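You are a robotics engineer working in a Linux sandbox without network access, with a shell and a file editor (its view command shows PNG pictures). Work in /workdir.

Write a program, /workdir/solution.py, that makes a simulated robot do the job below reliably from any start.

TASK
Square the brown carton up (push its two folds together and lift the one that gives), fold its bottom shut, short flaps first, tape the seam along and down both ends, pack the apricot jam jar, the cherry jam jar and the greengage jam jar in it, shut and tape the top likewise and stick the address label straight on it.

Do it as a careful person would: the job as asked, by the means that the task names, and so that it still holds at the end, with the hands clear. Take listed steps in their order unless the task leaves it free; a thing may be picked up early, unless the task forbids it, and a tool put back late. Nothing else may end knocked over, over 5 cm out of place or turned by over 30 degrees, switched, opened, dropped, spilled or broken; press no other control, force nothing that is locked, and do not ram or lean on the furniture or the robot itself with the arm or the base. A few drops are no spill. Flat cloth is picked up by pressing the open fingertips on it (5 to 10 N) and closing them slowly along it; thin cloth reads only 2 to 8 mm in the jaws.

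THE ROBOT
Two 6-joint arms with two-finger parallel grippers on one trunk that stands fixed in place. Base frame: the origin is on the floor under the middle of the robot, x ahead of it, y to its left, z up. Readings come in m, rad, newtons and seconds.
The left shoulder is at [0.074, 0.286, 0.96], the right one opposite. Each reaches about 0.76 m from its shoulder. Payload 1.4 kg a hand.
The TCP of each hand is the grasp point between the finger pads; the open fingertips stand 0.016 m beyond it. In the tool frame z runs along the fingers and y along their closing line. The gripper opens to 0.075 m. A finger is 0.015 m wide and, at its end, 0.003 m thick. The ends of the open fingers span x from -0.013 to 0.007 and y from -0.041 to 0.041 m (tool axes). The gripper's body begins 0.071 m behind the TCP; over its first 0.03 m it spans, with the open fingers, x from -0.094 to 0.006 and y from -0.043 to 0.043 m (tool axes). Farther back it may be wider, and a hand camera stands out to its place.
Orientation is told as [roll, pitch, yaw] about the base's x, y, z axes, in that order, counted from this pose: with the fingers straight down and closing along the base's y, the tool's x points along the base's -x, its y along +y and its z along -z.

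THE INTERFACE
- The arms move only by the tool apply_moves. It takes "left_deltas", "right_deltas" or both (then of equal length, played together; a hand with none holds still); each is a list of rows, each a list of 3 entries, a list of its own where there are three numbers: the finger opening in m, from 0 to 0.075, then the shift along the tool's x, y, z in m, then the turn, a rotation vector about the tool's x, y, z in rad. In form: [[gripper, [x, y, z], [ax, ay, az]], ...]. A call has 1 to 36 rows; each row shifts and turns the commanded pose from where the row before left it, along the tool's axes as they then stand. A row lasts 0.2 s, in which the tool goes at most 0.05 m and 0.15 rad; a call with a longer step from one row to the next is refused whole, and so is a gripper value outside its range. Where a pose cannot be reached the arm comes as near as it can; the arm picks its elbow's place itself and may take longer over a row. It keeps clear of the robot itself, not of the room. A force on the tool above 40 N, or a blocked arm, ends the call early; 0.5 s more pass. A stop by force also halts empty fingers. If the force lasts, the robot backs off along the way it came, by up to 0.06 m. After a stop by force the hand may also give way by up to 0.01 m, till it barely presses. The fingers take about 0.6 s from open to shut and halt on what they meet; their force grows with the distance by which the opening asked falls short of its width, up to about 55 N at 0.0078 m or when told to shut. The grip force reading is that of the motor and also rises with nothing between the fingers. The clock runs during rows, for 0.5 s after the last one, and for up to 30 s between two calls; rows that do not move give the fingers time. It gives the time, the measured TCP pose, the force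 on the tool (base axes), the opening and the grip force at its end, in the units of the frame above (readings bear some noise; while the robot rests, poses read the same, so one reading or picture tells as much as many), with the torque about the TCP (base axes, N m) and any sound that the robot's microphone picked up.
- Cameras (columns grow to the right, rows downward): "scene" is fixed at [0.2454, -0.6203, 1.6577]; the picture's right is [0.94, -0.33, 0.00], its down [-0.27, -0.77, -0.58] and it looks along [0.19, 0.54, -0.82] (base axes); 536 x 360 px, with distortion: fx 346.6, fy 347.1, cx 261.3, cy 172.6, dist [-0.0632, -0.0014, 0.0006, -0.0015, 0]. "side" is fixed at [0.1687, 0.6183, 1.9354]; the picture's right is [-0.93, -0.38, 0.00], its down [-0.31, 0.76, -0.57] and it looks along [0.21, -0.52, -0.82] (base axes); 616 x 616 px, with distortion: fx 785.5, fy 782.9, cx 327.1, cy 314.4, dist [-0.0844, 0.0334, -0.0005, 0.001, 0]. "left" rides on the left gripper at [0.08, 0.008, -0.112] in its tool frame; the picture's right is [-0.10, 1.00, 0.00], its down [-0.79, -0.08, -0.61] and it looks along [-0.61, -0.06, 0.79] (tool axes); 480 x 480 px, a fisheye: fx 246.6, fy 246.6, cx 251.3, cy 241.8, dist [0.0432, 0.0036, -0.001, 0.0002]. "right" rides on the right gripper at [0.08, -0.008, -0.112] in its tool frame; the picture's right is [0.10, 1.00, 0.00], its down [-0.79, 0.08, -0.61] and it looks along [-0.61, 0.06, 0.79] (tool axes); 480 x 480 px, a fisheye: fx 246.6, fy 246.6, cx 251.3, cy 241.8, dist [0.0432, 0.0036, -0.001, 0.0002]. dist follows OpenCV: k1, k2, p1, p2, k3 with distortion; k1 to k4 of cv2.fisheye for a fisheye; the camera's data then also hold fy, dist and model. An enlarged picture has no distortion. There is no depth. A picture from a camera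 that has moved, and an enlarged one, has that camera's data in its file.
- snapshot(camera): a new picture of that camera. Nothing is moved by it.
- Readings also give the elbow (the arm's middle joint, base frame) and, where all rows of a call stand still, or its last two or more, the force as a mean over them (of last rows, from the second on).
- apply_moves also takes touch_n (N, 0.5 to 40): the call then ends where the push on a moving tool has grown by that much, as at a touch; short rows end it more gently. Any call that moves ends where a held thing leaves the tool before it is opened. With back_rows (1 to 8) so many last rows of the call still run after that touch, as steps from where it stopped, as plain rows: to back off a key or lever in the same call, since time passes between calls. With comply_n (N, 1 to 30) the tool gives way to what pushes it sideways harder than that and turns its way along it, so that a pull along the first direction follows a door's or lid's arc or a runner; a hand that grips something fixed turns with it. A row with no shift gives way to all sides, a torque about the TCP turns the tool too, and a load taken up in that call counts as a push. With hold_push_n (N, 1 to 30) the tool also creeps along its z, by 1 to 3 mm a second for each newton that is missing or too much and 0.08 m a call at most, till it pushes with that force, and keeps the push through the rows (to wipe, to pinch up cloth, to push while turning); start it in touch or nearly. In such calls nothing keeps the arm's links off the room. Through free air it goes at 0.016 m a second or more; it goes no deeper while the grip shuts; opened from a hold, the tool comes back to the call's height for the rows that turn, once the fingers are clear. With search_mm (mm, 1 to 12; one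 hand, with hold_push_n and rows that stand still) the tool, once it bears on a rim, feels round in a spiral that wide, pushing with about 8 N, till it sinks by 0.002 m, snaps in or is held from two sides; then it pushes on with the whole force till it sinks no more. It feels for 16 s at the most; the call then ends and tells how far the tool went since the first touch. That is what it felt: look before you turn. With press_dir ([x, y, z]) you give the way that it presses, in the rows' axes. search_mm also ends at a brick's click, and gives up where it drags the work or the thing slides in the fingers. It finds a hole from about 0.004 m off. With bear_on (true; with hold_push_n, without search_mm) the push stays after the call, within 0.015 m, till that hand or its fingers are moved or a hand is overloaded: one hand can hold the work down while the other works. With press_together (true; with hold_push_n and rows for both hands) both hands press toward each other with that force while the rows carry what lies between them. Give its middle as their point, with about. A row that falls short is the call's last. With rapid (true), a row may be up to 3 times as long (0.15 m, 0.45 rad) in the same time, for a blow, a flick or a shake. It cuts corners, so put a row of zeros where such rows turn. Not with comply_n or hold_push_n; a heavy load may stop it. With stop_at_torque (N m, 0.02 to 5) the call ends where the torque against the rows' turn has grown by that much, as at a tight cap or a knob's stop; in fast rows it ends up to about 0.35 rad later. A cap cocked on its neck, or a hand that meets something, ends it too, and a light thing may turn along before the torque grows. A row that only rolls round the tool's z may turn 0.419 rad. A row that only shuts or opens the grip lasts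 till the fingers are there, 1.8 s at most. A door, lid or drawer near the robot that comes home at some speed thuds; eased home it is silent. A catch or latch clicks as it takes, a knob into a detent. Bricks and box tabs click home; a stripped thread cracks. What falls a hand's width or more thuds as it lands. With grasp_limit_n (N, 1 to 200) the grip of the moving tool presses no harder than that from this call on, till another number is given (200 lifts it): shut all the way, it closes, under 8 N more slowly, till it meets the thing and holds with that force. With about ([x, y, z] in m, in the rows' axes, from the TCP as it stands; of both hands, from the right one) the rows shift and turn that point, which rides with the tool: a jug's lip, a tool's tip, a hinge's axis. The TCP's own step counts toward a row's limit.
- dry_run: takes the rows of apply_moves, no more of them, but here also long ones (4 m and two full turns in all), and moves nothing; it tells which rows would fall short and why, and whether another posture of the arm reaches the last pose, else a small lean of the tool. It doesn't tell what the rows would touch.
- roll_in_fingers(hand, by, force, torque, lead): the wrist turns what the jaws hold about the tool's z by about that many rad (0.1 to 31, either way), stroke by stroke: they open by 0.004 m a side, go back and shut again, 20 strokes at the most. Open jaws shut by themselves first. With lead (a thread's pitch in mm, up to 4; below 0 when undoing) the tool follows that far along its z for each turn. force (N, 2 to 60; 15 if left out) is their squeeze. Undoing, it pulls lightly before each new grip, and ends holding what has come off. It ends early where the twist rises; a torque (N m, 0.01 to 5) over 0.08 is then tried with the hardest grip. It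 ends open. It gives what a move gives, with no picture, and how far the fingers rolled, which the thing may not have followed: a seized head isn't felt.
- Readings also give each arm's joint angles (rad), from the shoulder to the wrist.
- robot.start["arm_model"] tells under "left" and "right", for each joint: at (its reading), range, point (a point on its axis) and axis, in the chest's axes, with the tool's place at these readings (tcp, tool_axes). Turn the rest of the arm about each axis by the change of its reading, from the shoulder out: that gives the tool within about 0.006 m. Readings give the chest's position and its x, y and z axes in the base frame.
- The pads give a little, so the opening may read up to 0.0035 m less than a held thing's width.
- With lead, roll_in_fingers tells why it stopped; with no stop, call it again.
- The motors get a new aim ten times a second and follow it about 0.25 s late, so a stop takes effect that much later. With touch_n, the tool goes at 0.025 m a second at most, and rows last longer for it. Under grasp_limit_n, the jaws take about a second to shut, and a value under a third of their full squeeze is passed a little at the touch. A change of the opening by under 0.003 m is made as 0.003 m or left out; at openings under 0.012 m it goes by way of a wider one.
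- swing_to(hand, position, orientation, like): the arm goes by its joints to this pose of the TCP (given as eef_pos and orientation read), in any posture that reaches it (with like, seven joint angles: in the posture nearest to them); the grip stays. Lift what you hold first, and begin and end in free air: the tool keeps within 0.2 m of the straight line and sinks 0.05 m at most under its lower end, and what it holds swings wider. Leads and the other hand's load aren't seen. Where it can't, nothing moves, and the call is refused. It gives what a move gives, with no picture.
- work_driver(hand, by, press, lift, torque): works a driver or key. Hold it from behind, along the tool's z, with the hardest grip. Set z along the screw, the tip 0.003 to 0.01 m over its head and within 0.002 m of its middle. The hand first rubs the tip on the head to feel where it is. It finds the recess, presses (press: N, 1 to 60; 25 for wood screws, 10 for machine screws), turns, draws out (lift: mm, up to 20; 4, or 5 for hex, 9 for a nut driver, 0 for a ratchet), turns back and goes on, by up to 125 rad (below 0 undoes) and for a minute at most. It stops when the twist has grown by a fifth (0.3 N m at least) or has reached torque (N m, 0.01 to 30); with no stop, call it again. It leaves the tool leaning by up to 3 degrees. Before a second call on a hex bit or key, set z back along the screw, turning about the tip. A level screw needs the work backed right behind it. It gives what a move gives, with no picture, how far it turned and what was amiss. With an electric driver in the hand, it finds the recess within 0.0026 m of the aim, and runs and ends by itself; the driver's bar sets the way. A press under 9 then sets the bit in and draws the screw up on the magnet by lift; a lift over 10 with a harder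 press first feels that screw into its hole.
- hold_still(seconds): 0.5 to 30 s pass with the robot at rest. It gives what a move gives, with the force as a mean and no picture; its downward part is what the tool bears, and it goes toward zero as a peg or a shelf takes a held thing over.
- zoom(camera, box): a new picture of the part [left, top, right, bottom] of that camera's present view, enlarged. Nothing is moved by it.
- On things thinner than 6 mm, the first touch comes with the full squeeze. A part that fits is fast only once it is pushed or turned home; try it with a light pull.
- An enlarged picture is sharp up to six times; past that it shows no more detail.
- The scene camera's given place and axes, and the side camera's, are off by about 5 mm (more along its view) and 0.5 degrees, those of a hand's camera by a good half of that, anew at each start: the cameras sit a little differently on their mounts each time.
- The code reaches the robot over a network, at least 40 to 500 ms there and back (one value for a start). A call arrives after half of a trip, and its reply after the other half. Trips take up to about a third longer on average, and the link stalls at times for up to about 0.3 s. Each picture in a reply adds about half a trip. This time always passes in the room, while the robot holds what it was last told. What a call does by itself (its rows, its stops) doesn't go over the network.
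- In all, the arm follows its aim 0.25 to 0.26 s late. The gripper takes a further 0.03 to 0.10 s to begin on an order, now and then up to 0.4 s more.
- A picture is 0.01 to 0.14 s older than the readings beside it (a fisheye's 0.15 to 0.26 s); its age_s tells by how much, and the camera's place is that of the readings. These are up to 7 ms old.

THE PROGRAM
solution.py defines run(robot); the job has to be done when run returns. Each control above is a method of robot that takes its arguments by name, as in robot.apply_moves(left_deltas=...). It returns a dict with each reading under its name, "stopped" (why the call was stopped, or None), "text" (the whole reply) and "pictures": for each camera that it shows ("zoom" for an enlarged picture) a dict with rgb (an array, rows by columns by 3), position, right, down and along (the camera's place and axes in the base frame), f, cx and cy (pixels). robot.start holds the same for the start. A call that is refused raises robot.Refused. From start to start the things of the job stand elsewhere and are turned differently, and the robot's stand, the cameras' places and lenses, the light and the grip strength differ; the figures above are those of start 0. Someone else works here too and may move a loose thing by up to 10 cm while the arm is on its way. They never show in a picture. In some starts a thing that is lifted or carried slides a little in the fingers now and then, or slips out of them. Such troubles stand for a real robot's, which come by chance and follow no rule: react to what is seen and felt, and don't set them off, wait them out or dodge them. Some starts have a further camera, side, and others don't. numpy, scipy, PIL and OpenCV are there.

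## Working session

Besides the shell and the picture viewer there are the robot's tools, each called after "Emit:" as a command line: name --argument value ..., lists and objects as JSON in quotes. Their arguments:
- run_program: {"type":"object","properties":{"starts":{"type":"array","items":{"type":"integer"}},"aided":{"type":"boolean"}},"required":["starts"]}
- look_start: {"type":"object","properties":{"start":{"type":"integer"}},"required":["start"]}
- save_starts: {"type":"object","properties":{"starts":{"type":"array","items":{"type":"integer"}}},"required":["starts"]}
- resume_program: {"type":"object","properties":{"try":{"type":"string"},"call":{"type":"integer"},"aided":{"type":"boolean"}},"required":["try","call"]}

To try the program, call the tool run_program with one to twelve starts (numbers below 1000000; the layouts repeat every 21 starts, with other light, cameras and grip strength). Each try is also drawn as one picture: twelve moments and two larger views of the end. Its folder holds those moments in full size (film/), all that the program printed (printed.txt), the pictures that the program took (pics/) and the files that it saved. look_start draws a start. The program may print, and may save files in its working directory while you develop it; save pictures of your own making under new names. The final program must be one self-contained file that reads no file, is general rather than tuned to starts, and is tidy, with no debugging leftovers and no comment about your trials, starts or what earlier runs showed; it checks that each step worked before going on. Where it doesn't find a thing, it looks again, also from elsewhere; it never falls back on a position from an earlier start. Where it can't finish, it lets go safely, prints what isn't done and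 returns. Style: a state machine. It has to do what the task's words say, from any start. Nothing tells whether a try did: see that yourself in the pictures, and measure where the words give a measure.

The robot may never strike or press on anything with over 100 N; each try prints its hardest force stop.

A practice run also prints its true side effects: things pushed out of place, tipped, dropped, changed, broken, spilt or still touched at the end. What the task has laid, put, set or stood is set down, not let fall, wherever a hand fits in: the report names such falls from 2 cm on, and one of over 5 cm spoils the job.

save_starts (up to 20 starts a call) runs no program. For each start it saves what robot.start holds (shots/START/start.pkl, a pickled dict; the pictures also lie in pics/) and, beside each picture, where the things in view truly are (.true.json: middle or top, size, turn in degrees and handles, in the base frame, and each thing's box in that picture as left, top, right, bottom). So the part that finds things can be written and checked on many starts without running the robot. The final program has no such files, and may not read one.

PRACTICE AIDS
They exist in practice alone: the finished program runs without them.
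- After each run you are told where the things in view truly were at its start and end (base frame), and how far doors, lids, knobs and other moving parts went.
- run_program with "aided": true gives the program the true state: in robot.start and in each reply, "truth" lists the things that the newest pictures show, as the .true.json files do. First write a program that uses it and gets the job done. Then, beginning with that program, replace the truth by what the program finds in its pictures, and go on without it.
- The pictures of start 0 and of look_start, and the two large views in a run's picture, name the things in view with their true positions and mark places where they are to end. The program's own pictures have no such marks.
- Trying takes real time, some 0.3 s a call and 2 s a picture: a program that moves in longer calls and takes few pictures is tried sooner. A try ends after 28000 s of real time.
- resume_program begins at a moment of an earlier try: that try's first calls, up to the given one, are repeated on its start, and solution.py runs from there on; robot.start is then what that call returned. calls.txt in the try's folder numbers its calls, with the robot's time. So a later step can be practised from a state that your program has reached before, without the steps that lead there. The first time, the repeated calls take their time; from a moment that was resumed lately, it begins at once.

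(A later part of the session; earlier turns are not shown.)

```bash
cd /workdir && grep -n '#D$' dev/kin.py dev/motion.py dev/shapes.py dev/main.py dev/see?.py dev/job?.py | cut -c1-170 | head -80; cat dev/main.py | head -150
```

```text
dev/job0.py:56:            print('calibration', {k: np.round(zeros[k] * 1e3).tolist() for k in HANDS}, agreeing)  #D
dev/job1.py:14:    if MOCK: return True  #D
dev/job1.py:99:        print('spot', self.spot.centre)  #D
dev/job1.py:112:        self.show('down')  #D
dev/job1.py:121:            self.show('in', 'right'); self.depth()  #D
dev/job1.py:126:            self.depth(); self.angles(); self.show('shut')  #D
dev/job1.py:148:        print('tilt', tilt, [round(margin(hand, aim.tcp, aim.R), 2) for angle in (0, 60, 130) for hand, aim in door(angle, 0).items()])  #D
dev/job1.py:154:        self.angles('hang')  #D
dev/job1.py:158:            self.angles('door')  #D
dev/job1.py:161:            self.angles('sprung')  #D
dev/job1.py:187:        self.show('down', 'right'); self.angles(f'tilt {tilt:.2f}')  #D
dev/job1.py:193:        self.angles('eased')  #D
dev/job2.py:23:        print('lean', lean)  #D
dev/job2.py:29:        self.show('shut', 'right'); self.angles()  #D
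dev/job2.py:32:            self.show('52', 'right'); self.angles()  #D
dev/job2.py:38:            self.show('30', 'right'); self.angles()  #D
dev/job2.py:80:            self.show('touch'); self.angles()  #D
dev/job2.py:82:            print('up error %.4f lean %.2f' % (error, lean))  #D
dev/job2.py:90:            self.show(f'{one}'); self.angles()  #D
dev/job2.py:98:        self.show('in'); self.angles()  #D
dev/job2.py:101:        self.show('held'); self.angles()  #D
dev/job2.py:125:        print('lean', self.lean)  #D
dev/job2.py:139:        self.show('shut', 'left'); self.angles()  #D
dev/job2.py:142:            self.show('36', 'left'); self.angles()  #D
dev/job2.py:168:        self.show('72', 'left'); self.angles()  #D
dev/job2.py:171:        self.show('on it', 'right'); self.angles()  #D
dev/job2.py:175:        self.show('flat', 'right'); self.angles()  #D
dev/job2.py:178:        self.angles('let go')  #D
dev/job2.py:192:        self.show('72', 'left'); self.angles()  #D
dev/job2.py:199:            self.show('drawn', 'left'); self.angles()  #D
dev/job2.py:202:        self.angles('let go')  #D
dev/job2.py:212:        self.show('shut', 'right')  #D
dev/job2.py:237:        self.show('laid', 'right')  #D
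dev/job2.py:258:            self.show('swung', 'right')  #D
dev/job2.py:286:            print('roller %.2f %.3f' % (score, offset), self.roller_error())  #D
dev/job2.py:303:        self.show('hold', 'left'); self.angles()  #D
dev/job2.py:328:        print('level', np.round(self.rolled_to() * 1e3), 'true', self.true_roller(), self.heard[7:])  #D
dev/job2.py:341:        print(f'roll {s:.3f} {h:.3f} {lean} {push} {down} at', np.round(self.rolled_to() * 1e3), 'true', self.true_roller(), 'F', np.round(box.Q.T @ self.
dev/job2.py:390:        self.show('steady', 'left'); self.angles()  #D
dev/job2.py:426:        print('left the carton', self.heard)  #D
dev/job2.py:447:        print('tape', [np.round(locate_tape(picture, *strip), 3).tolist() for strip in strips])  #D
dev/job3.py:31:        self.show('squeezed')  #D
dev/job3.py:34:            self.show(f'z {z}'); self.angles()  #D
dev/job3.py:60:        self.show('shut', 'left'); self.angles()  #D
dev/job3.py:63:            self.show('edge', 'left'); self.angles()  #D
dev/job3.py:67:                self.show(f'z {z}', 'left'); self.angles()  #D
dev/job3.py:108:        self.show('in', 'right'); self.angles()  #D
dev/job3.py:112:        self.show('down', 'right'); self.jar_log()  #D
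dev/job3.py:115:        self.jar_log()  #D
dev/job3.py:134:        print('slant', slant, tilt)  #D
dev/job3.py:142:        self.show('shut', 'left')  #D
dev/job3.py:160:        self.label_log()  #D
dev/job3.py:163:        self.show('laid', 'left'); self.label_log()  #D
dev/job3.py:167:        self.show('pinned')  #D
dev/job3.py:178:        self.label_log()  #D


class Trouble(Exception):
    """The job cannot go on."""
```

Emit:
run_program --starts '[63,64,65,66,67,68,69,70,71,72]'

```text
start 63: the program ran to its end; ended at 843 s after 493 calls; force stops 0; side effects: none; picture: runs/100_start63/film.png
truly, at the start (base frame, m): brown carton middle [0.526, 0.044, 0.742], turned -85.0 degrees; apricot jam jar middle [0.411, -0.336, 0.782], turned -78.0 degrees; brown carton inside top [0.484, 0.04, 0.819], turned -85.0 degrees; cherry jam jar middle [0.433, -0.443, 0.782], turned -78.0 degrees; greengage jam jar middle [0.505, -0.372, 0.782], turned -78.0 degrees; address label middle [0.41, 0.26, 0.815], turned -100.0 degrees; label feeder middle [0.436, 0.255, 0.777], turned -100.0 degrees; jam board middle [0.461, -0.381, 0.746], turned -78.0 degrees; brown carton left bottom flap middle [0.441, 0.066, 0.749], turned to 0.0 degrees (shut 90.0, open 0.0)
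truly, at the end (base frame, m): brown carton middle [0.403, -0.068, 0.79], turned 149.0 degrees; address label middle [0.476, 0.021, 0.84], turned -121.0 degrees; jam board middle [0.461, -0.381, 0.746], turned -78.0 degrees; label feeder middle [0.436, 0.255, 0.777], turned -100.0 degrees
truly, parts that move: brown carton left bottom flap turns from 90 (shut) to 0 (open) degrees: 0 at the start, -0.7 to 98.6 on the way, 89.7 at the end; brown carton right bottom flap turns from 90 (shut) to 0 (open) degrees: -0 at the start, -0.3 to 93.5 on the way, 89.7 at the end; brown carton back bottom flap turns from 90 (shut) to 0 (open) degrees: 0 at the start, -8.6 to 90.3 on the way, 90 at the end; brown carton front bottom flap turns from 90 (shut) to 0 (open) degrees: 0 at the start, -0.6 to 90.3 on the way, 90 at the end; brown carton left wall turns from 90 (shut) to 0 (open) degrees: 2 at the start, 2 to 135 on the way, 89.7 at the end; brown carton right wall turns from 90 (shut) to 0 (open) degrees: 2 at the start, 2 to 135 on the way, 89.7 at the end; brown carton back wall turns from 90 (shut) to 0 (open) degrees: 178 at the start, 45 to 178 on the way, 90.3 at the end; brown carton back top flap turns from 90 (shut) to 0 (open) degrees: 0.2 at the start, -1.3 to 90.3 on the way, 90.3 at the end

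start 64: the program ran to its end; ended at 629 s after 336 calls; force stops 0; side effects: jam apricot was dropped, not set down; picture: runs/100_start64/film.png
truly, at the start (base frame, m): apricot jam jar middle [0.5, -0.219, 0.782], turned 177.0 degrees; brown carton inside top [0.46, 0.134, 0.818], turned -94.0 degrees; cherry jam jar middle [0.39, -0.214, 0.782], turned 177.0 degrees; greengage jam jar middle [0.441, -0.302, 0.782], turned 177.0 degrees; address label middle [0.413, 0.355, 0.815], turned -121.0 degrees; brown carton right bottom flap middle [0.406, -0.042, 0.744], turned to -0.0 degrees (shut 90.0, open 0.0); brown carton front bottom flap middle [0.416, 0.137, 0.742], turned to 0.0 degrees (shut 90.0, open 0.0); brown carton back bottom flap middle [0.405, -0.012, 0.751], turned to 0.0 degrees (shut 90.0, open 0.0); brown carton left bottom flap middle [0.422, 0.167, 0.748], turned to 0.0 degrees (shut 90.0, open 0.0); brown carton right wall middle [0.489, -0.049, 0.744], turned to 2.0 degrees (shut 90.0, open 0.0); brown carton back wall middle [0.491, -0.019, 0.751], turned to 178.0 degrees (shut 90.0, open 0.0); brown carton left wall middle [0.505, 0.161, 0.748], turned to 2.0 degrees (shut 90.0, open 0.0); jam board middle [0.443, -0.257, 0.746], turned 177.0 degrees; label feeder middle [0.435, 0.342, 0.777], turned -121.0 degrees; brown carton right top flap middle [0.571, -0.055, 0.744], turned to -0.0 degrees (shut 90.0, open 0.0); brown carton back top flap middle [0.577, -0.025, 0.751], turned to 0.0 degrees (shut 90.0, open 0.0)
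truly, at the end (base frame, m): brown carton middle [0.412, -0.045, 0.79], turned 153.0 degrees; apricot jam jar middle [0.556, -0.219, 0.775], turned 21.0 degrees; greengage jam jar middle [0.454, 0.02, 0.775], turned 58.0 degrees; address label middle [0.413, 0.355, 0.815], turned -121.0 degrees; label feeder middle [0.435, 0.342, 0.777], turned -121.0 degrees; jam board middle [0.443, -0.257, 0.746], turned 177.0 degrees; brown carton right top flap middle [0.353, 0.072, 0.872], turned to 1.1 degrees (shut 90.0, open 0.0)
truly, parts that move: brown carton right bottom flap turns from 90 (shut) to 0 (open) degrees: -0 at the start, -0.1 to 95.8 on the way, 89.8 at the end; brown carton front bottom flap turns from 90 (shut) to 0 (open) degrees: 0 at the start, -2.9 to 90.3 on the way, 90.1 at the end; brown carton back bottom flap turns from 90 (shut) to 0 (open) degrees: 0 at the start, -10.5 to 90.3 on the way, 90 at the end; brown carton left bottom flap turns from 90 (shut) to 0 (open) degrees: 0 at the start, -0.3 to 98.1 on the way, 89.7 at the end; brown carton right wall turns from 90 (shut) to 0 (open) degrees: 2 at the start, 2 to 135 on the way, 89.7 at the end; brown carton back wall turns from 90 (shut) to 0 (open) degrees: 178 at the start, 45 to 178 on the way, 90.3 at the end; brown carton left wall turns from 90 (shut) to 0 (open) degrees: 2 at the start, 2 to 135 on the way, 89.7 at the end; brown carton right top flap turns from 90 (shut) to 0 (open) degrees: -0 at the start, -0 to 2.2 on the way, 1.1 at the end
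Stopped: cannot find the next jar
Not done, or not seen to be done: pack the greengage jam jar; fold the top shut; tape the top; stick the label on straight

start 65: the program ran to its end; ended at 1083 s after 596 calls; force stops 0; side effects: none; picture: runs/100_start65/film.png
truly, at the start (base frame, m): brown carton middle [0.51, 0.142, 0.742], turned -65.0 degrees; apricot jam jar middle [0.446, -0.224, 0.782], turned -88.0 degrees; brown carton inside top [0.471, 0.124, 0.818], turned -65.0 degrees; cherry jam jar middle [0.45, -0.333, 0.782], turned -88.0 degrees; greengage jam jar middle [0.533, -0.276, 0.782], turned -88.0 degrees; address label middle [0.426, 0.375, 0.815], turned -92.0 degrees; brown carton left bottom flap middle [0.422, 0.134, 0.748], turned to 0.0 degrees (shut 90.0, open 0.0); brown carton front bottom flap middle [0.431, 0.105, 0.742], turned to 0.0 degrees (shut 90.0, open 0.0); brown carton left wall middle [0.497, 0.169, 0.748], turned to 2.0 degrees (shut 90.0, open 0.0); brown carton back bottom flap middle [0.494, -0.031, 0.751], turned to 0.0 degrees (shut 90.0, open 0.0); label feeder middle [0.452, 0.374, 0.777], turned -92.0 degrees; jam board middle [0.488, -0.277, 0.746], turned -88.0 degrees; brown carton left top flap middle [0.572, 0.204, 0.748], turned to 0.0 degrees (shut 90.0, open 0.0); brown carton front top flap middle [0.588, 0.178, 0.742], turned to 0.0 degrees (shut 90.0, open 0.0); brown carton back wall middle [0.573, 0.006, 0.751], turned to 178.0 degrees (shut 90.0, open 0.0); brown carton back top flap middle [0.651, 0.042, 0.751], turned to 0.0 degrees (shut 90.0, open 0.0)
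truly, at the end (base frame, m): brown carton middle [0.427, -0.062, 0.79], turned 150.0 degrees; address label middle [0.493, 0.025, 0.84], turned -120.0 degrees; label feeder middle [0.452, 0.374, 0.777], turned -92.0 degrees; jam board middle [0.488, -0.277, 0.746], turned -88.0 degrees
truly, parts that move: brown carton left bottom flap turns from 90 (shut) to 0 (open) degrees: 0 at the start, -0.4 to 98.2 on the way, 89.7 at the end; brown carton front bottom flap turns from 90 (shut) to 0 (open) degrees: 0 at the start, -0.6 to 90.3 on the way, 90 at the end; brown carton left wall turns from 90 (shut) to 0 (open) degrees: 2 at the start, 2 to 135 on the way, 89.5 at the end; brown carton back bottom flap turns from 90 (shut) to 0 (open) degrees: 0 at the start, -6.8 to 90.3 on the way, 90 at the end; brown carton left top flap turns from 90 (shut) to 0 (open) degrees: 0 at the start, -2.3 to 95.3 on the way, 90 at the end; brown carton front top flap turns from 90 (shut) to 0 (open) degrees: 0 at the start, -4.5 to 90.3 on the way, 90.3 at the end; brown carton back wall turns from 90 (shut) to 0 (open) degrees: 178 at the start, 45 to 178 on the way, 90.4 at the end; brown carton back top flap turns from 90 (shut) to 0 (open) degrees: 0 at the start, -1.5 to 90.3 on the way, 90.3 at the end

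start 66: the program ran to its end; ended at 56 s after 32 calls; force stops 0; side effects: none; picture: runs/100_start66/film.png
truly, at the start (base frame, m): brown carton middle [0.45, 0.075, 0.742], turned -90.0 degrees; apricot jam jar middle [0.346, -0.297, 0.782], turned -89.0 degrees; brown carton inside top [0.408, 0.075, 0.818], turned -90.0 degrees; cherry jam jar middle [0.348, -0.407, 0.782], turned -89.0 degrees; greengage jam jar middle [0.432, -0.351, 0.782], turned -89.0 degrees; address label middle [0.348, 0.296, 0.815], turned -113.0 degrees; brown carton front bottom flap middle [0.364, 0.075, 0.742], turned to 0.0 degrees (shut 90.0, open 0.0); brown carton left bottom flap middle [0.368, 0.105, 0.748], turned to 0.0 degrees (shut 90.0, open 0.0); brown carton back bottom flap middle [0.364, -0.075, 0.751], turned to 0.0 degrees (shut 90.0, open 0.0); jam board middle [0.387, -0.351, 0.746], turned -89.0 degrees; brown carton back wall middle [0.45, -0.075, 0.751], turned to 178.0 degrees (shut 90.0, open 0.0); brown carton left wall middle [0.45, 0.105, 0.748], turned to 2.0 degrees (shut 90.0, open 0.0); brown carton back top flap middle [0.537, -0.075, 0.751], turned to 0.0 degrees (shut 90.0, open 0.0); label feeder middle [0.372, 0.285, 0.777], turned -113.0 degrees; brown carton left top flap middle [0.533, 0.105, 0.748], turned to 0.0 degrees (shut 90.0, open 0.0); brown carton front top flap middle [0.537, 0.075, 0.742], turned to 0.0 degrees (shut 90.0, open 0.0)
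truly, at the end (base frame, m): brown carton middle [0.45, 0.075, 0.742], turned -90.0 degrees; apricot jam jar middle [0.346, -0.297, 0.782], turned -89.0 degrees; brown carton inside top [0.408, 0.075, 0.818], turned -90.0 degrees; cherry jam jar middle [0.348, -0.407, 0.782], turned -89.0 degrees; greengage jam jar middle [0.432, -0.351, 0.782], turned -89.0 degrees; address label middle [0.348, 0.296, 0.815], turned -113.0 degrees; jam board middle [0.387, -0.351, 0.746], turned -89.0 degrees; label feeder middle [0.372, 0.285, 0.777], turned -113.0 degrees
truly, parts that move: brown carton front bottom flap turns from 90 (shut) to 0 (open) degrees: 0 at the start, 0 to 0 on the way, 0 at the end; brown carton left bottom flap turns from 90 (shut) to 0 (open) degrees: 0 at the start, 0 to 0 on the way, 0 at the end; brown carton back bottom flap turns from 90 (shut) to 0 (open) degrees: 0 at the start, 0 to 0 on the way, 0 at the end; brown carton back wall turns from 90 (shut) to 0 (open) degrees: 178 at the start, 178 to 178 on the way, 178 at the end; brown carton left wall turns from 90 (shut) to 0 (open) degrees: 2 at the start, 2 to 2 on the way, 2 at the end; brown carton back top flap turns from 90 (shut) to 0 (open) degrees: 0 at the start, 0 to 0 on the way, 0 at the end; brown carton left top flap turns from 90 (shut) to 0 (open) degrees: 0 at the start, 0 to 0 on the way, 0 at the end; brown carton front top flap turns from 90 (shut) to 0 (open) degrees: 0 at the start, 0 to 0 on the way, 0 at the end
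Stopped: cannot find the three jars
Not done, or not seen to be done: square the carton up; fold the bottom shut; tape the bottom; pack the apricot jam jar; pack the cherry jam jar; pack the greengage jam jar; fold the top shut; tape the top; stick the label on straight

start 67: the program ran to its end; ended at 1134 s after 595 calls; force stops 0; side effects: none; picture: runs/100_start67/film.png
truly, at the start (base frame, m): brown carton middle [0.5, 0.125, 0.742], turned -90.0 degrees; apricot jam jar middle [0.418, -0.24, 0.782], turned -80.0 degrees; brown carton inside top [0.458, 0.125, 0.818], turned -90.0 degrees; cherry jam jar middle [0.437, -0.348, 0.782], turned -80.0 degrees; greengage jam jar middle [0.511, -0.279, 0.782], turned -80.0 degrees; address label middle [0.424, 0.35, 0.815], turned -90.0 degrees; brown carton right bottom flap middle [0.418, -0.055, 0.744], turned to -0.0 degrees (shut 90.0, open 0.0); brown carton back bottom flap middle [0.414, -0.025, 0.751], turned to 0.0 degrees (shut 90.0, open 0.0); brown carton left bottom flap middle [0.418, 0.155, 0.748], turned to 0.0 degrees (shut 90.0, open 0.0); brown carton front bottom flap middle [0.414, 0.125, 0.742], turned to 0.0 degrees (shut 90.0, open 0.0); brown carton right wall middle [0.5, -0.055, 0.744], turned to 2.0 degrees (shut 90.0, open 0.0); jam board middle [0.467, -0.287, 0.746], turned -80.0 degrees; brown carton back wall middle [0.5, -0.025, 0.751], turned to 178.0 degrees (shut 90.0, open 0.0); brown carton left wall middle [0.5, 0.155, 0.748], turned to 2.0 degrees (shut 90.0, open 0.0); label feeder middle [0.45, 0.35, 0.777], turned -90.0 degrees; brown carton right top flap middle [0.583, -0.055, 0.744], turned to -0.0 degrees (shut 90.0, open 0.0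)
truly, at the end (base frame, m): brown carton middle [0.443, -0.042, 0.79], turned 149.0 degrees; address label middle [0.505, 0.04, 0.841], turned -121.0 degrees; label feeder middle [0.45, 0.35, 0.777], turned -90.0 degrees; jam board middle [0.467, -0.287, 0.746], turned -80.0 degrees
truly, parts that move: brown carton right bottom flap turns from 90 (shut) to 0 (open) degrees: -0 at the start, -0.3 to 98.4 on the way, 89.7 at the end; brown carton back bottom flap turns from 90 (shut) to 0 (open) degrees: 0 at the start, -10.5 to 90.3 on the way, 90 at the end; brown carton left bottom flap turns from 90 (shut) to 0 (open) degrees: 0 at the start, -0.4 to 101.5 on the way, 89.7 at the end; brown carton front bottom flap turns from 90 (shut) to 0 (open) degrees: 0 at the start, -1 to 90.3 on the way, 90 at the end; brown carton right wall turns from 90 (shut) to 0 (open) degrees: 2 at the start, 2 to 135 on the way, 89.3 at the end; brown carton back wall turns from 90 (shut) to 0 (open) degrees: 178 at the start, 45 to 178 on the way, 90.7 at the end; brown carton left wall turns from 90 (shut) to 0 (open) degrees: 2 at the start, 2 to 135 on the way, 89.3 at the end; brown carton right top flap turns from 90 (shut) to 0 (open) degrees: -0 at the start, -0 to 101.9 on the way, 90 at the end

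start 68: the program ran to its end; ended at 1156 s after 741 calls; force stops 0; side effects: none; picture: runs/100_start68/film.png
truly, at the start (base frame, m): brown carton middle [0.508, 0.196, 0.742], turned -82.0 degrees; apricot jam jar middle [0.476, -0.195, 0.782], turned -136.0 degrees; brown carton inside top [0.467, 0.19, 0.818], turned -82.0 degrees; cherry jam jar middle [0.397, -0.271, 0.782], turned -136.0 degrees; greengage jam jar middle [0.495, -0.295, 0.782], turned -136.0 degrees; address label middle [0.376, 0.398, 0.815], turned -95.0 degrees; brown carton left bottom flap middle [0.423, 0.214, 0.748], turned to 0.0 degrees (shut 90.0, open 0.0); brown carton front bottom flap middle [0.423, 0.184, 0.742], turned to 0.0 degrees (shut 90.0, open 0.0); brown carton back bottom flap middle [0.444, 0.036, 0.751], turned to 0.0 degrees (shut 90.0, open 0.0); brown carton left wall middle [0.504, 0.226, 0.748], turned to 2.0 degrees (shut 90.0, open 0.0); brown carton right bottom flap middle [0.452, 0.006, 0.744], turned to -0.0 degrees (shut 90.0, open 0.0); label feeder middle [0.402, 0.396, 0.777], turned -95.0 degrees; jam board middle [0.464, -0.262, 0.746], turned -136.0 degrees; brown carton back wall middle [0.53, 0.048, 0.751], turned to 178.0 degrees (shut 90.0, open 0.0); brown carton right wall middle [0.534, 0.018, 0.744], turned to 2.0 degrees (shut 90.0, open 0.0); brown carton left top flap middle [0.586, 0.238, 0.748], turned to 0.0 degrees (shut 90.0, open 0.0)
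truly, at the end (base frame, m): brown carton middle [0.41, 0.001, 0.79], turned 146.0 degrees; address label middle [0.376, 0.398, 0.815], turned -95.0 degrees; label feeder middle [0.402, 0.396, 0.777], turned -95.0 degrees; brown carton right wall middle [0.363, 0.125, 0.79], turned to 89.3 degrees (shut 90.0, open 0.0); jam board middle [0.464, -0.262, 0.746], turned -136.0 degrees; brown carton right top flap middle [0.395, 0.104, 0.834], turned to 90.0 degrees (shut 90.0, open 0.0)
truly, parts that move: brown carton left bottom flap turns from 90 (shut) to 0 (open) degrees: 0 at the start, -0.7 to 102.9 on the way, 89.7 at the end; brown carton front bottom flap turns from 90 (shut) to 0 (open) degrees: 0 at the start, -0.5 to 90.3 on the way, 90 at the end; brown carton back bottom flap turns from 90 (shut) to 0 (open) degrees: 0 at the start, -7.8 to 90.3 on the way, 90 at the end; brown carton left wall turns from 90 (shut) to 0 (open) degrees: 2 at the start, 2 to 135 on the way, 89.3 at the end; brown carton right bottom flap turns from 90 (shut) to 0 (open) degrees: -0 at the start, -0.2 to 95.7 on the way, 89.7 at the end; brown carton back wall turns from 90 (shut) to 0 (open) degrees: 178 at the start, 45 to 178 on the way, 90.7 at the end; brown carton right wall turns from 90 (shut) to 0 (open) degrees: 2 at the start, 2 to 135 on the way, 89.3 at the end; brown carton left top flap turns from 90 (shut) to 0 (open) degrees: 0 at the start, -1.6 to 94.7 on the way, 90 at the end
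Stopped: could not tape the top
Not done, or not seen to be done: tape the top; stick the label on straight

start 69: the program ran to its end; ended at 987 s after 523 calls; force stops 0; side effects: none; picture: runs/100_start69/film.png
truly, at the start (base frame, m): brown carton middle [0.536, 0.085, 0.742], turned -91.0 degrees; apricot jam jar middle [0.395, -0.294, 0.782], turned -87.0 degrees; brown carton inside top [0.494, 0.086, 0.819], turned -91.0 degrees; cherry jam jar middle [0.4, -0.404, 0.782], turned -87.0 degrees; greengage jam jar middle [0.483, -0.345, 0.782], turned -87.0 degrees; address label middle [0.405, 0.274, 0.815], turned -93.0 degrees; brown carton right bottom flap middle [0.45, -0.093, 0.744], turned to -0.0 degrees (shut 90.0, open 0.0); brown carton back bottom flap middle [0.446, -0.063, 0.751], turned to 0.0 degrees (shut 90.0, open 0.0); jam board middle [0.438, -0.347, 0.746], turned -87.0 degrees; brown carton right wall middle [0.532, -0.095, 0.744], turned to 2.0 degrees (shut 90.0, open 0.0); brown carton back wall middle [0.533, -0.065, 0.751], turned to 178.0 degrees (shut 90.0, open 0.0); brown carton left bottom flap middle [0.454, 0.117, 0.748], turned to 0.0 degrees (shut 90.0, open 0.0); brown carton front bottom flap middle [0.449, 0.087, 0.742], turned to 0.0 degrees (shut 90.0, open 0.0); label feeder middle [0.431, 0.272, 0.777], turned -93.0 degrees; brown carton right top flap middle [0.614, -0.096, 0.744], turned to -0.0 degrees (shut 90.0, open 0.0); brown carton back top flap middle [0.619, -0.066, 0.751], turned to 0.4 degrees (shut 90.0, open 0.0)
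truly, at the end (base frame, m): brown carton middle [0.417, -0.074, 0.79], turned 149.0 degrees; address label middle [0.493, 0.008, 0.84], turned -120.0 degrees; jam board middle [0.438, -0.347, 0.746], turned -87.0 degrees; label feeder middle [0.431, 0.272, 0.777], turned -93.0 degrees
truly, parts that move: brown carton right bottom flap turns from 90 (shut) to 0 (open) degrees: -0 at the start, -0.1 to 99.6 on the way, 89.7 at the end; brown carton back bottom flap turns from 90 (shut) to 0 (open) degrees: 0 at the start, -10.3 to 90.3 on the way, 90 at the end; brown carton right wall turns from 90 (shut) to 0 (open) degrees: 2 at the start, 2 to 135 on the way, 89.7 at the end; brown carton back wall turns from 90 (shut) to 0 (open) degrees: 178 at the start, 45 to 178 on the way, 90.3 at the end; brown carton left bottom flap turns from 90 (shut) to 0 (open) degrees: 0 at the start, 0 to 100.8 on the way, 89.7 at the end; brown carton front bottom flap turns from 90 (shut) to 0 (open) degrees: 0 at the start, -0.9 to 90.3 on the way, 90 at the end; brown carton right top flap turns from 90 (shut) to 0 (open) degrees: -0 at the start, -0 to 98.6 on the way, 90 at the end; brown carton back top flap turns from 90 (shut) to 0 (open) degrees: 0.4 at the start, -2 to 90.3 on the way, 90.3 at the end

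start 70: the program ran to its end; ended at 1332 s after 773 calls; force stops 2, the hardest at 40 N; side effects: none; picture: runs/100_start70/film.png
truly, at the start (base frame, m): brown carton middle [0.407, 0.108, 0.742], turned -77.0 degrees; apricot jam jar middle [0.352, -0.3, 0.782], turned -87.0 degrees; brown carton inside top [0.366, 0.098, 0.818], turned -77.0 degrees; cherry jam jar middle [0.359, -0.41, 0.782], turned -87.0 degrees; greengage jam jar middle [0.44, -0.35, 0.782], turned -87.0 degrees; address label middle [0.359, 0.315, 0.815], turned -83.0 degrees; brown carton left bottom flap middle [0.32, 0.119, 0.748], turned to 0.0 degrees (shut 90.0, open 0.0); brown carton front bottom flap middle [0.323, 0.088, 0.742], turned to 0.0 degrees (shut 90.0, open 0.0); brown carton left wall middle [0.401, 0.137, 0.748], turned to 2.0 degrees (shut 90.0, open 0.0); brown carton back bottom flap middle [0.357, -0.058, 0.751], turned to 0.0 degrees (shut 90.0, open 0.0); jam board middle [0.395, -0.353, 0.746], turned -87.0 degrees; brown carton left top flap middle [0.481, 0.156, 0.748], turned to 0.0 degrees (shut 90.0, open 0.0); brown carton front top flap middle [0.491, 0.128, 0.742], turned to 0.0 degrees (shut 90.0, open 0.0); brown carton back wall middle [0.442, -0.038, 0.751], turned to 178.0 degrees (shut 90.0, open 0.0); label feeder middle [0.385, 0.318, 0.777], turned -83.0 degrees; brown carton back top flap middle [0.526, -0.018, 0.751], turned to 0.0 degrees (shut 90.0, open 0.0)
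truly, at the end (base frame, m): brown carton middle [0.466, -0.088, 0.79], turned 145.0 degrees; address label middle [0.359, 0.315, 0.815], turned -83.0 degrees; label feeder middle [0.385, 0.318, 0.777], turned -83.0 degrees; jam board middle [0.395, -0.353, 0.746], turned -87.0 degrees
truly, parts that move: brown carton left bottom flap turns from 90 (shut) to 0 (open) degrees: 0 at the start, -0.4 to 107.2 on the way, 89.7 at the end; brown carton front bottom flap turns from 90 (shut) to 0 (open) degrees: 0 at the start, -1.8 to 90.3 on the way, 90 at the end; brown carton left wall turns from 90 (shut) to 0 (open) degrees: 2 at the start, 2 to 132.4 on the way, 89.6 at the end; brown carton back bottom flap turns from 90 (shut) to 0 (open) degrees: 0 at the start, -8.9 to 90.3 on the way, 90 at the end; brown carton left top flap turns from 90 (shut) to 0 (open) degrees: 0 at the start, -2.3 to 110.3 on the way, 90 at the end; brown carton front top flap turns from 90 (shut) to 0 (open) degrees: 0 at the start, -1.3 to 90.3 on the way, 90.1 at the end; brown carton back wall turns from 90 (shut) to 0 (open) degrees: 178 at the start, 47.6 to 178 on the way, 90.4 at the end; brown carton back top flap turns from 90 (shut) to 0 (open) degrees: 0 at the start, -1.5 to 90.3 on the way, 90.3 at the end
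Stopped: could not tape the top
Not done, or not seen to be done: tape the top; stick the label on straight

start 71: the program ran to its end; ended at 933 s after 549 calls; force stops 0; side effects: none; picture: runs/100_start71/film.png
truly, at the start (base frame, m): apricot jam jar middle [0.41, -0.33, 0.782], turned 95.0 degrees; brown carton inside top [0.414, 0.193, 0.818], turned -99.0 degrees; cherry jam jar middle [0.4, -0.221, 0.782], turned 95.0 degrees; greengage jam jar middle [0.32, -0.283, 0.782], turned 95.0 degrees; address label middle [0.402, 0.434, 0.815], turned -117.0 degrees; brown carton left bottom flap middle [0.378, 0.228, 0.748], turned to 0.0 degrees (shut 90.0, open 0.0); brown carton front bottom flap middle [0.37, 0.199, 0.742], turned to 0.0 degrees (shut 90.0, open 0.0); brown carton left wall middle [0.46, 0.216, 0.748], turned to 2.0 degrees (shut 90.0, open 0.0); brown carton back bottom flap middle [0.348, 0.051, 0.751], turned to 0.0 degrees (shut 90.0, open 0.0); brown carton right bottom flap middle [0.347, 0.021, 0.744], turned to -0.0 degrees (shut 90.0, open 0.0); jam board middle [0.365, -0.279, 0.746], turned 95.0 degrees; brown carton back wall middle [0.433, 0.038, 0.751], turned to 178.0 degrees (shut 90.0, open 0.0); brown carton left top flap middle [0.541, 0.204, 0.748], turned to 0.0 degrees (shut 90.0, open 0.0); brown carton front top flap middle [0.541, 0.173, 0.742], turned to 0.0 degrees (shut 90.0, open 0.0); label feeder middle [0.425, 0.423, 0.777], turned -117.0 degrees; brown carton back top flap middle [0.518, 0.025, 0.751], turned to 0.0 degrees (shut 90.0, open 0.0)
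truly, at the end (base frame, m): brown carton middle [0.404, -0.001, 0.79], turned 152.0 degrees; address label middle [0.47, 0.093, 0.84], turned -118.0 degrees; label feeder middle [0.425, 0.423, 0.777], turned -117.0 degrees; jam board middle [0.365, -0.279, 0.746], turned 95.0 degrees; brown carton right wall middle [0.346, 0.118, 0.79], turned to 89.6 degrees (shut 90.0, open 0.0); brown carton right top flap middle [0.379, 0.1, 0.834], turned to 90.0 degrees (shut 90.0, open 0.0)
truly, parts that move: brown carton left bottom flap turns from 90 (shut) to 0 (open) degrees: 0 at the start, -0.6 to 96.9 on the way, 89.7 at the end; brown carton front bottom flap turns from 90 (shut) to 0 (open) degrees: 0 at the start, -2.1 to 90.3 on the way, 90 at the end; brown carton left wall turns from 90 (shut) to 0 (open) degrees: 2 at the start, 2 to 135 on the way, 89.6 at the end; brown carton back bottom flap turns from 90 (shut) to 0 (open) degrees: 0 at the start, -11.8 to 90.3 on the way, 90 at the end; brown carton right bottom flap turns from 90 (shut) to 0 (open) degrees: -0 at the start, -0.6 to 95.4 on the way, 89.7 at the end; brown carton back wall turns from 90 (shut) to 0 (open) degrees: 178 at the start, 45 to 178 on the way, 90.4 at the end; brown carton left top flap turns from 90 (shut) to 0 (open) degrees: 0 at the start, -1.7 to 96.2 on the way, 90 at the end; brown carton front top flap turns from 90 (shut) to 0 (open) degrees: 0 at the start, -1.8 to 90.3 on the way, 90.2 at the end

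start 72: the program ran to its end; ended at 1005 s after 622 calls; force stops 0; side effects: none; picture: runs/100_start72/film.png
truly, at the start (base frame, m): brown carton middle [0.491, 0.081, 0.742], turned -99.0 degrees; apricot jam jar middle [0.447, -0.436, 0.782], turned 40.0 degrees; brown carton inside top [0.449, 0.087, 0.818], turned -99.0 degrees; cherry jam jar middle [0.531, -0.365, 0.782], turned 40.0 degrees; greengage jam jar middle [0.434, -0.336, 0.782], turned 40.0 degrees; address label middle [0.438, 0.297, 0.815], turned -93.0 degrees; brown carton left bottom flap middle [0.414, 0.123, 0.748], turned to 0.0 degrees (shut 90.0, open 0.0); brown carton front bottom flap middle [0.405, 0.094, 0.742], turned to 0.0 degrees (shut 90.0, open 0.0); brown carton back bottom flap middle [0.383, -0.055, 0.751], turned to 0.0 degrees (shut 90.0, open 0.0); brown carton left wall middle [0.495, 0.111, 0.748], turned to 2.0 degrees (shut 90.0, open 0.0); brown carton right bottom flap middle [0.382, -0.085, 0.744], turned to -0.0 degrees (shut 90.0, open 0.0); brown carton back wall middle [0.468, -0.067, 0.751], turned to 178.0 degrees (shut 90.0, open 0.0); label feeder middle [0.464, 0.296, 0.777], turned -93.0 degrees; brown carton right wall middle [0.464, -0.097, 0.744], turned to 2.0 degrees (shut 90.0, open 0.0); brown carton left top flap middle [0.577, 0.098, 0.748], turned to 0.0 degrees (shut 90.0, open 0.0); brown carton front top flap middle [0.576, 0.068, 0.742], turned to 0.0 degrees (shut 90.0, open 0.0)
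truly, at the end (base frame, m): brown carton middle [0.421, -0.065, 0.79], turned 150.0 degrees; address label middle [0.493, 0.016, 0.84], turned -121.0 degrees; jam board middle [0.463, -0.37, 0.746], turned 40.0 degrees; label feeder middle [0.464, 0.296, 0.777], turned -93.0 degrees
truly, parts that move: brown carton left bottom flap turns from 90 (shut) to 0 (open) degrees: 0 at the start, -0.5 to 99.7 on the way, 89.7 at the end; brown carton front bottom flap turns from 90 (shut) to 0 (open) degrees: 0 at the start, -2.5 to 90.3 on the way, 90 at the end; brown carton back bottom flap turns from 90 (shut) to 0 (open) degrees: 0 at the start, -11.3 to 90.3 on the way, 90 at the end; brown carton left wall turns from 90 (shut) to 0 (open) degrees: 2 at the start, 2 to 135 on the way, 89.6 at the end; brown carton right bottom flap turns from 90 (shut) to 0 (open) degrees: -0 at the start, -0.1 to 92.9 on the way, 89.7 at the end; brown carton back wall turns from 90 (shut) to 0 (open) degrees: 178 at the start, 45 to 178 on the way, 90.4 at the end; brown carton right wall turns from 90 (shut) to 0 (open) degrees: 2 at the start, 2 to 89.8 on the way, 89.6 at the end; brown carton left top flap turns from 90 (shut) to 0 (open) degrees: 0 at the start, -2.7 to 102 on the way, 89.9 at the end
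Not done, or not seen to be done: stick the label on straight
```

```bash
cd /workdir && cp solution.py /tmp/solution_run100.py && ls runs/100_start63 runs/100_start63/film runs/100_start66/pics; grep -n "three jars" -B32 -A6 solution.py | cut -c1-190; grep -n "^def locate_jars\|^def find_jars\|^def .*jar" solution.py
```

```text
runs/100_start63:
calls.txt
film
film.png
pics
printed.txt
solution.py

runs/100_start63/film:
00_0s.png
01_42s.png
02_92s.png
03_131s.png
04_186s.png
05_263s.png
06_377s.png
07_510s.png
08_586s.png
09_675s.png
10_789s.png
11_843s.png

runs/100_start66/pics:
000_left.json
000_left.png
000_right.json
000_right.png
000_scene.json
000_scene.png
000_side.json
000_side.png
002_scene.json
002_scene.png
003_side.json
003_side.png
006_left.json
006_left.png
007_right.json
007_right.png
009_left.json
009_left.png
010_right.json
010_right.png
013_left.json
013_left.png
014_right.json
014_right.png
016_left.json
016_left.png
017_right.json
017_right.png
020_left.json
020_left.png
021_right.json
021_right.png
026_right.json
026_right.png
027_scene.json
027_scene.png
028_side.json
028_side.png
032_right.json
032_right.png
033_scene.json
033_scene.png
034_side.json
034_side.png
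794-    """The jars' lids at the centre's height, by their white discs in coloured rims, each with its score."""
795-    def mean(layer, weights):
796-        return cv2.filter2D(layer.astype(np.float32), -1, (weights / weights.sum()).astype(np.float32), borderType=cv2.BORDER_CONSTANT)
797-
798-    size, step = .08 + 2 * reach, min(.0008 + reach / 100, .002)
799-    views = [View(picture, centre, (size, size), step) for picture in pictures]
800-    x = np.arange(-round(.028 / step), round(.028 / step) + 1) * step
801-    y = x[:, None]
802-    radius = np.hypot(x, y)
803-    disc, rim = (np.clip((radius - low) / step + .5, 0, 1) * np.clip((high - radius) / step + .5, 0, 1) for low, high in ((-1, .018), (.021, .025)))
804-    sectors = [x * math.cos(a) + y * math.sin(a) > radius * .8 for a in np.arange(6) * math.pi / 3]
805-    total, count = 0, .3
806-    for view in views:
807-        r, g, b = np.moveaxis(view.rgb, -1, 0)
808-        white = np.minimum(b / (np.maximum(r, g) + 10), 1)
809-        steps = np.array([mean(white, disc * (radius > .012) * sector) - mean(white, rim * sector) for sector in sectors])
810-        seen = mean(view.seen, disc + rim) > .9
811-        total, count = total + seen * np.sqrt(np.clip(np.sort(steps, 0)[:3].mean(0) * 2, 0, 1)) * mean(white, disc), count + seen
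812-    score, lids = total / count, []
813-    rows, columns = np.indices(score.shape)
814-    while len(lids) < 6 and score.max() > .15:
815-        row, column = np.unravel_index(score.argmax(), score.shape)
816-        distance = np.hypot(rows - row, columns - column) * step
817-        colours = np.concatenate([view.rgb[view.seen & (np.abs(distance - .0225) < .0025)] for view in views])
818-        r, g, b = colours[np.argsort(colours.min(1) / (colours.max(1) + 15) - np.ptp(colours, axis=1) / 1e3)[:len(colours) // 2]].T
819-        hue = deg(np.median(np.arctan2(3 ** .5 * (g - b), 2 * r - g - b)))
820-        lids.append((float(score.max()), Jar(views[0].place(column, row), hue)))
821-        score[distance < .045] = 0
822-    return lids
823-
824-
825-def locate_jars(pictures, guess, reach):
826:    """The three jars, told apart by their rims: apricot is orange, cherry red and greengage green."""
827-    lids = lids_near(pictures, guess.centre, reach)[:3]
828-    if len(lids) < 3:
829-        return 0., None
830-    cherry, apricot, greengage = sorted((jar for _, jar in lids), key=lambda jar: jar.hue)
831-    return lids[-1][0], [apricot, cherry, greengage]
832-
--
840-    return max(lids, key=likeness, default=(0., guess))
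841-
842-
843-def locate_label(pictures, guess, reach):
844-    """The white label that lies level at the guess's height: its middle, and the yaw of its long side."""
845-    size, step = .17 + 2.2 * reach, min(.0005 + reach / 50, .003)
846-    views = [View(picture, guess.centre, (size, size), step) for picture in pictures]
847-    blot, layers = np.ones((round(.004 / step) * 2 + 1,) * 2), []
848-    for view in views:
849-        blue = cv2.morphologyEx(view.rgb[..., 2], cv2.MORPH_CLOSE, blot)
850-        paper = np.clip((blue + 10) / (cv2.dilate(blue, np.ones((round(.06 / step),) * 2)) + 10), .5, .9) * 2.5 - 1.25
851-        layers.append((view, paper * np.clip(blue / 60 - .5, 0, 1), lambda x, y: contrast(rectangle(x, y, .057, .038), .012) / len(views)))
852-    return best_fit(layers, guess.yaw + np.radians(np.arange(-45, 45, step * 1000)), .084)
853-
854-
855-def locate_tape(picture, centre, across, along, length):
856-    """A strip of the orange tape that runs along through about that centre: how clearly it shows, and how far across it lies."""
857-    view = View(picture, centre, (.13, length), .001, across, along)
858-    r, g, b = np.moveaxis(view.rgb + 8, -1, 0)
859-    profile = (np.log(np.sqrt(r * g) / b) * view.seen).sum(0) / (view.seen.sum(0) + 1e-6)
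860-    rise = np.convolve(profile, np.repeat([1., -1.], 8) / 8, 'valid')
861-    clear = np.convolve(view.seen.mean(0) > .25, np.ones(16), 'valid') > 15
862-    edges = np.array([rise[:-48], -rise[48:]]) * [clear[:-48], clear[48:]]
863-    score = edges.min(0) + edges.mean(0)
864-    return float(score.max() / 2), (score.argmax() - (len(score) - 1) / 2) * .001
865-
866-
867-Kind = namedtuple('Kind', 'name locate sure least')
868-FLAT = Kind('the flat carton', locate_flat, .29, .18)
869-BOX = Kind('the carton', locate_box, .27, .19)
870-TIPPED = Kind('the carton on its end', locate_tipped, .24, .16)
871-GUN = Kind('the tape gun', locate_gun, .55, .38)
872:JARS = Kind('the three jars', locate_jars, .4, .36)
873-JAR = Kind('the next jar', locate_jar, .4, .36)
874-LABEL = Kind('the label', locate_label, .6, .28)
875-CLOSE, WIDELY = .025, .12
876-LOOKOUTS = np.array([[.39, -.9, 2.47, .6, 1.69, -1.41], [-.58, -.35, 2.02, 1.14, .83, -1.63], [-.27, .9, .97, 1.25, .65, -.37],
877-                     [-.07, .2, 2.4, -.45, .77, 1.29], [.22, -.26, 2.15, .55, 1.36, .4]])
878-
825:def locate_jars(pictures, guess, reach):
834:def locate_jar(pictures, guess, reach):
```

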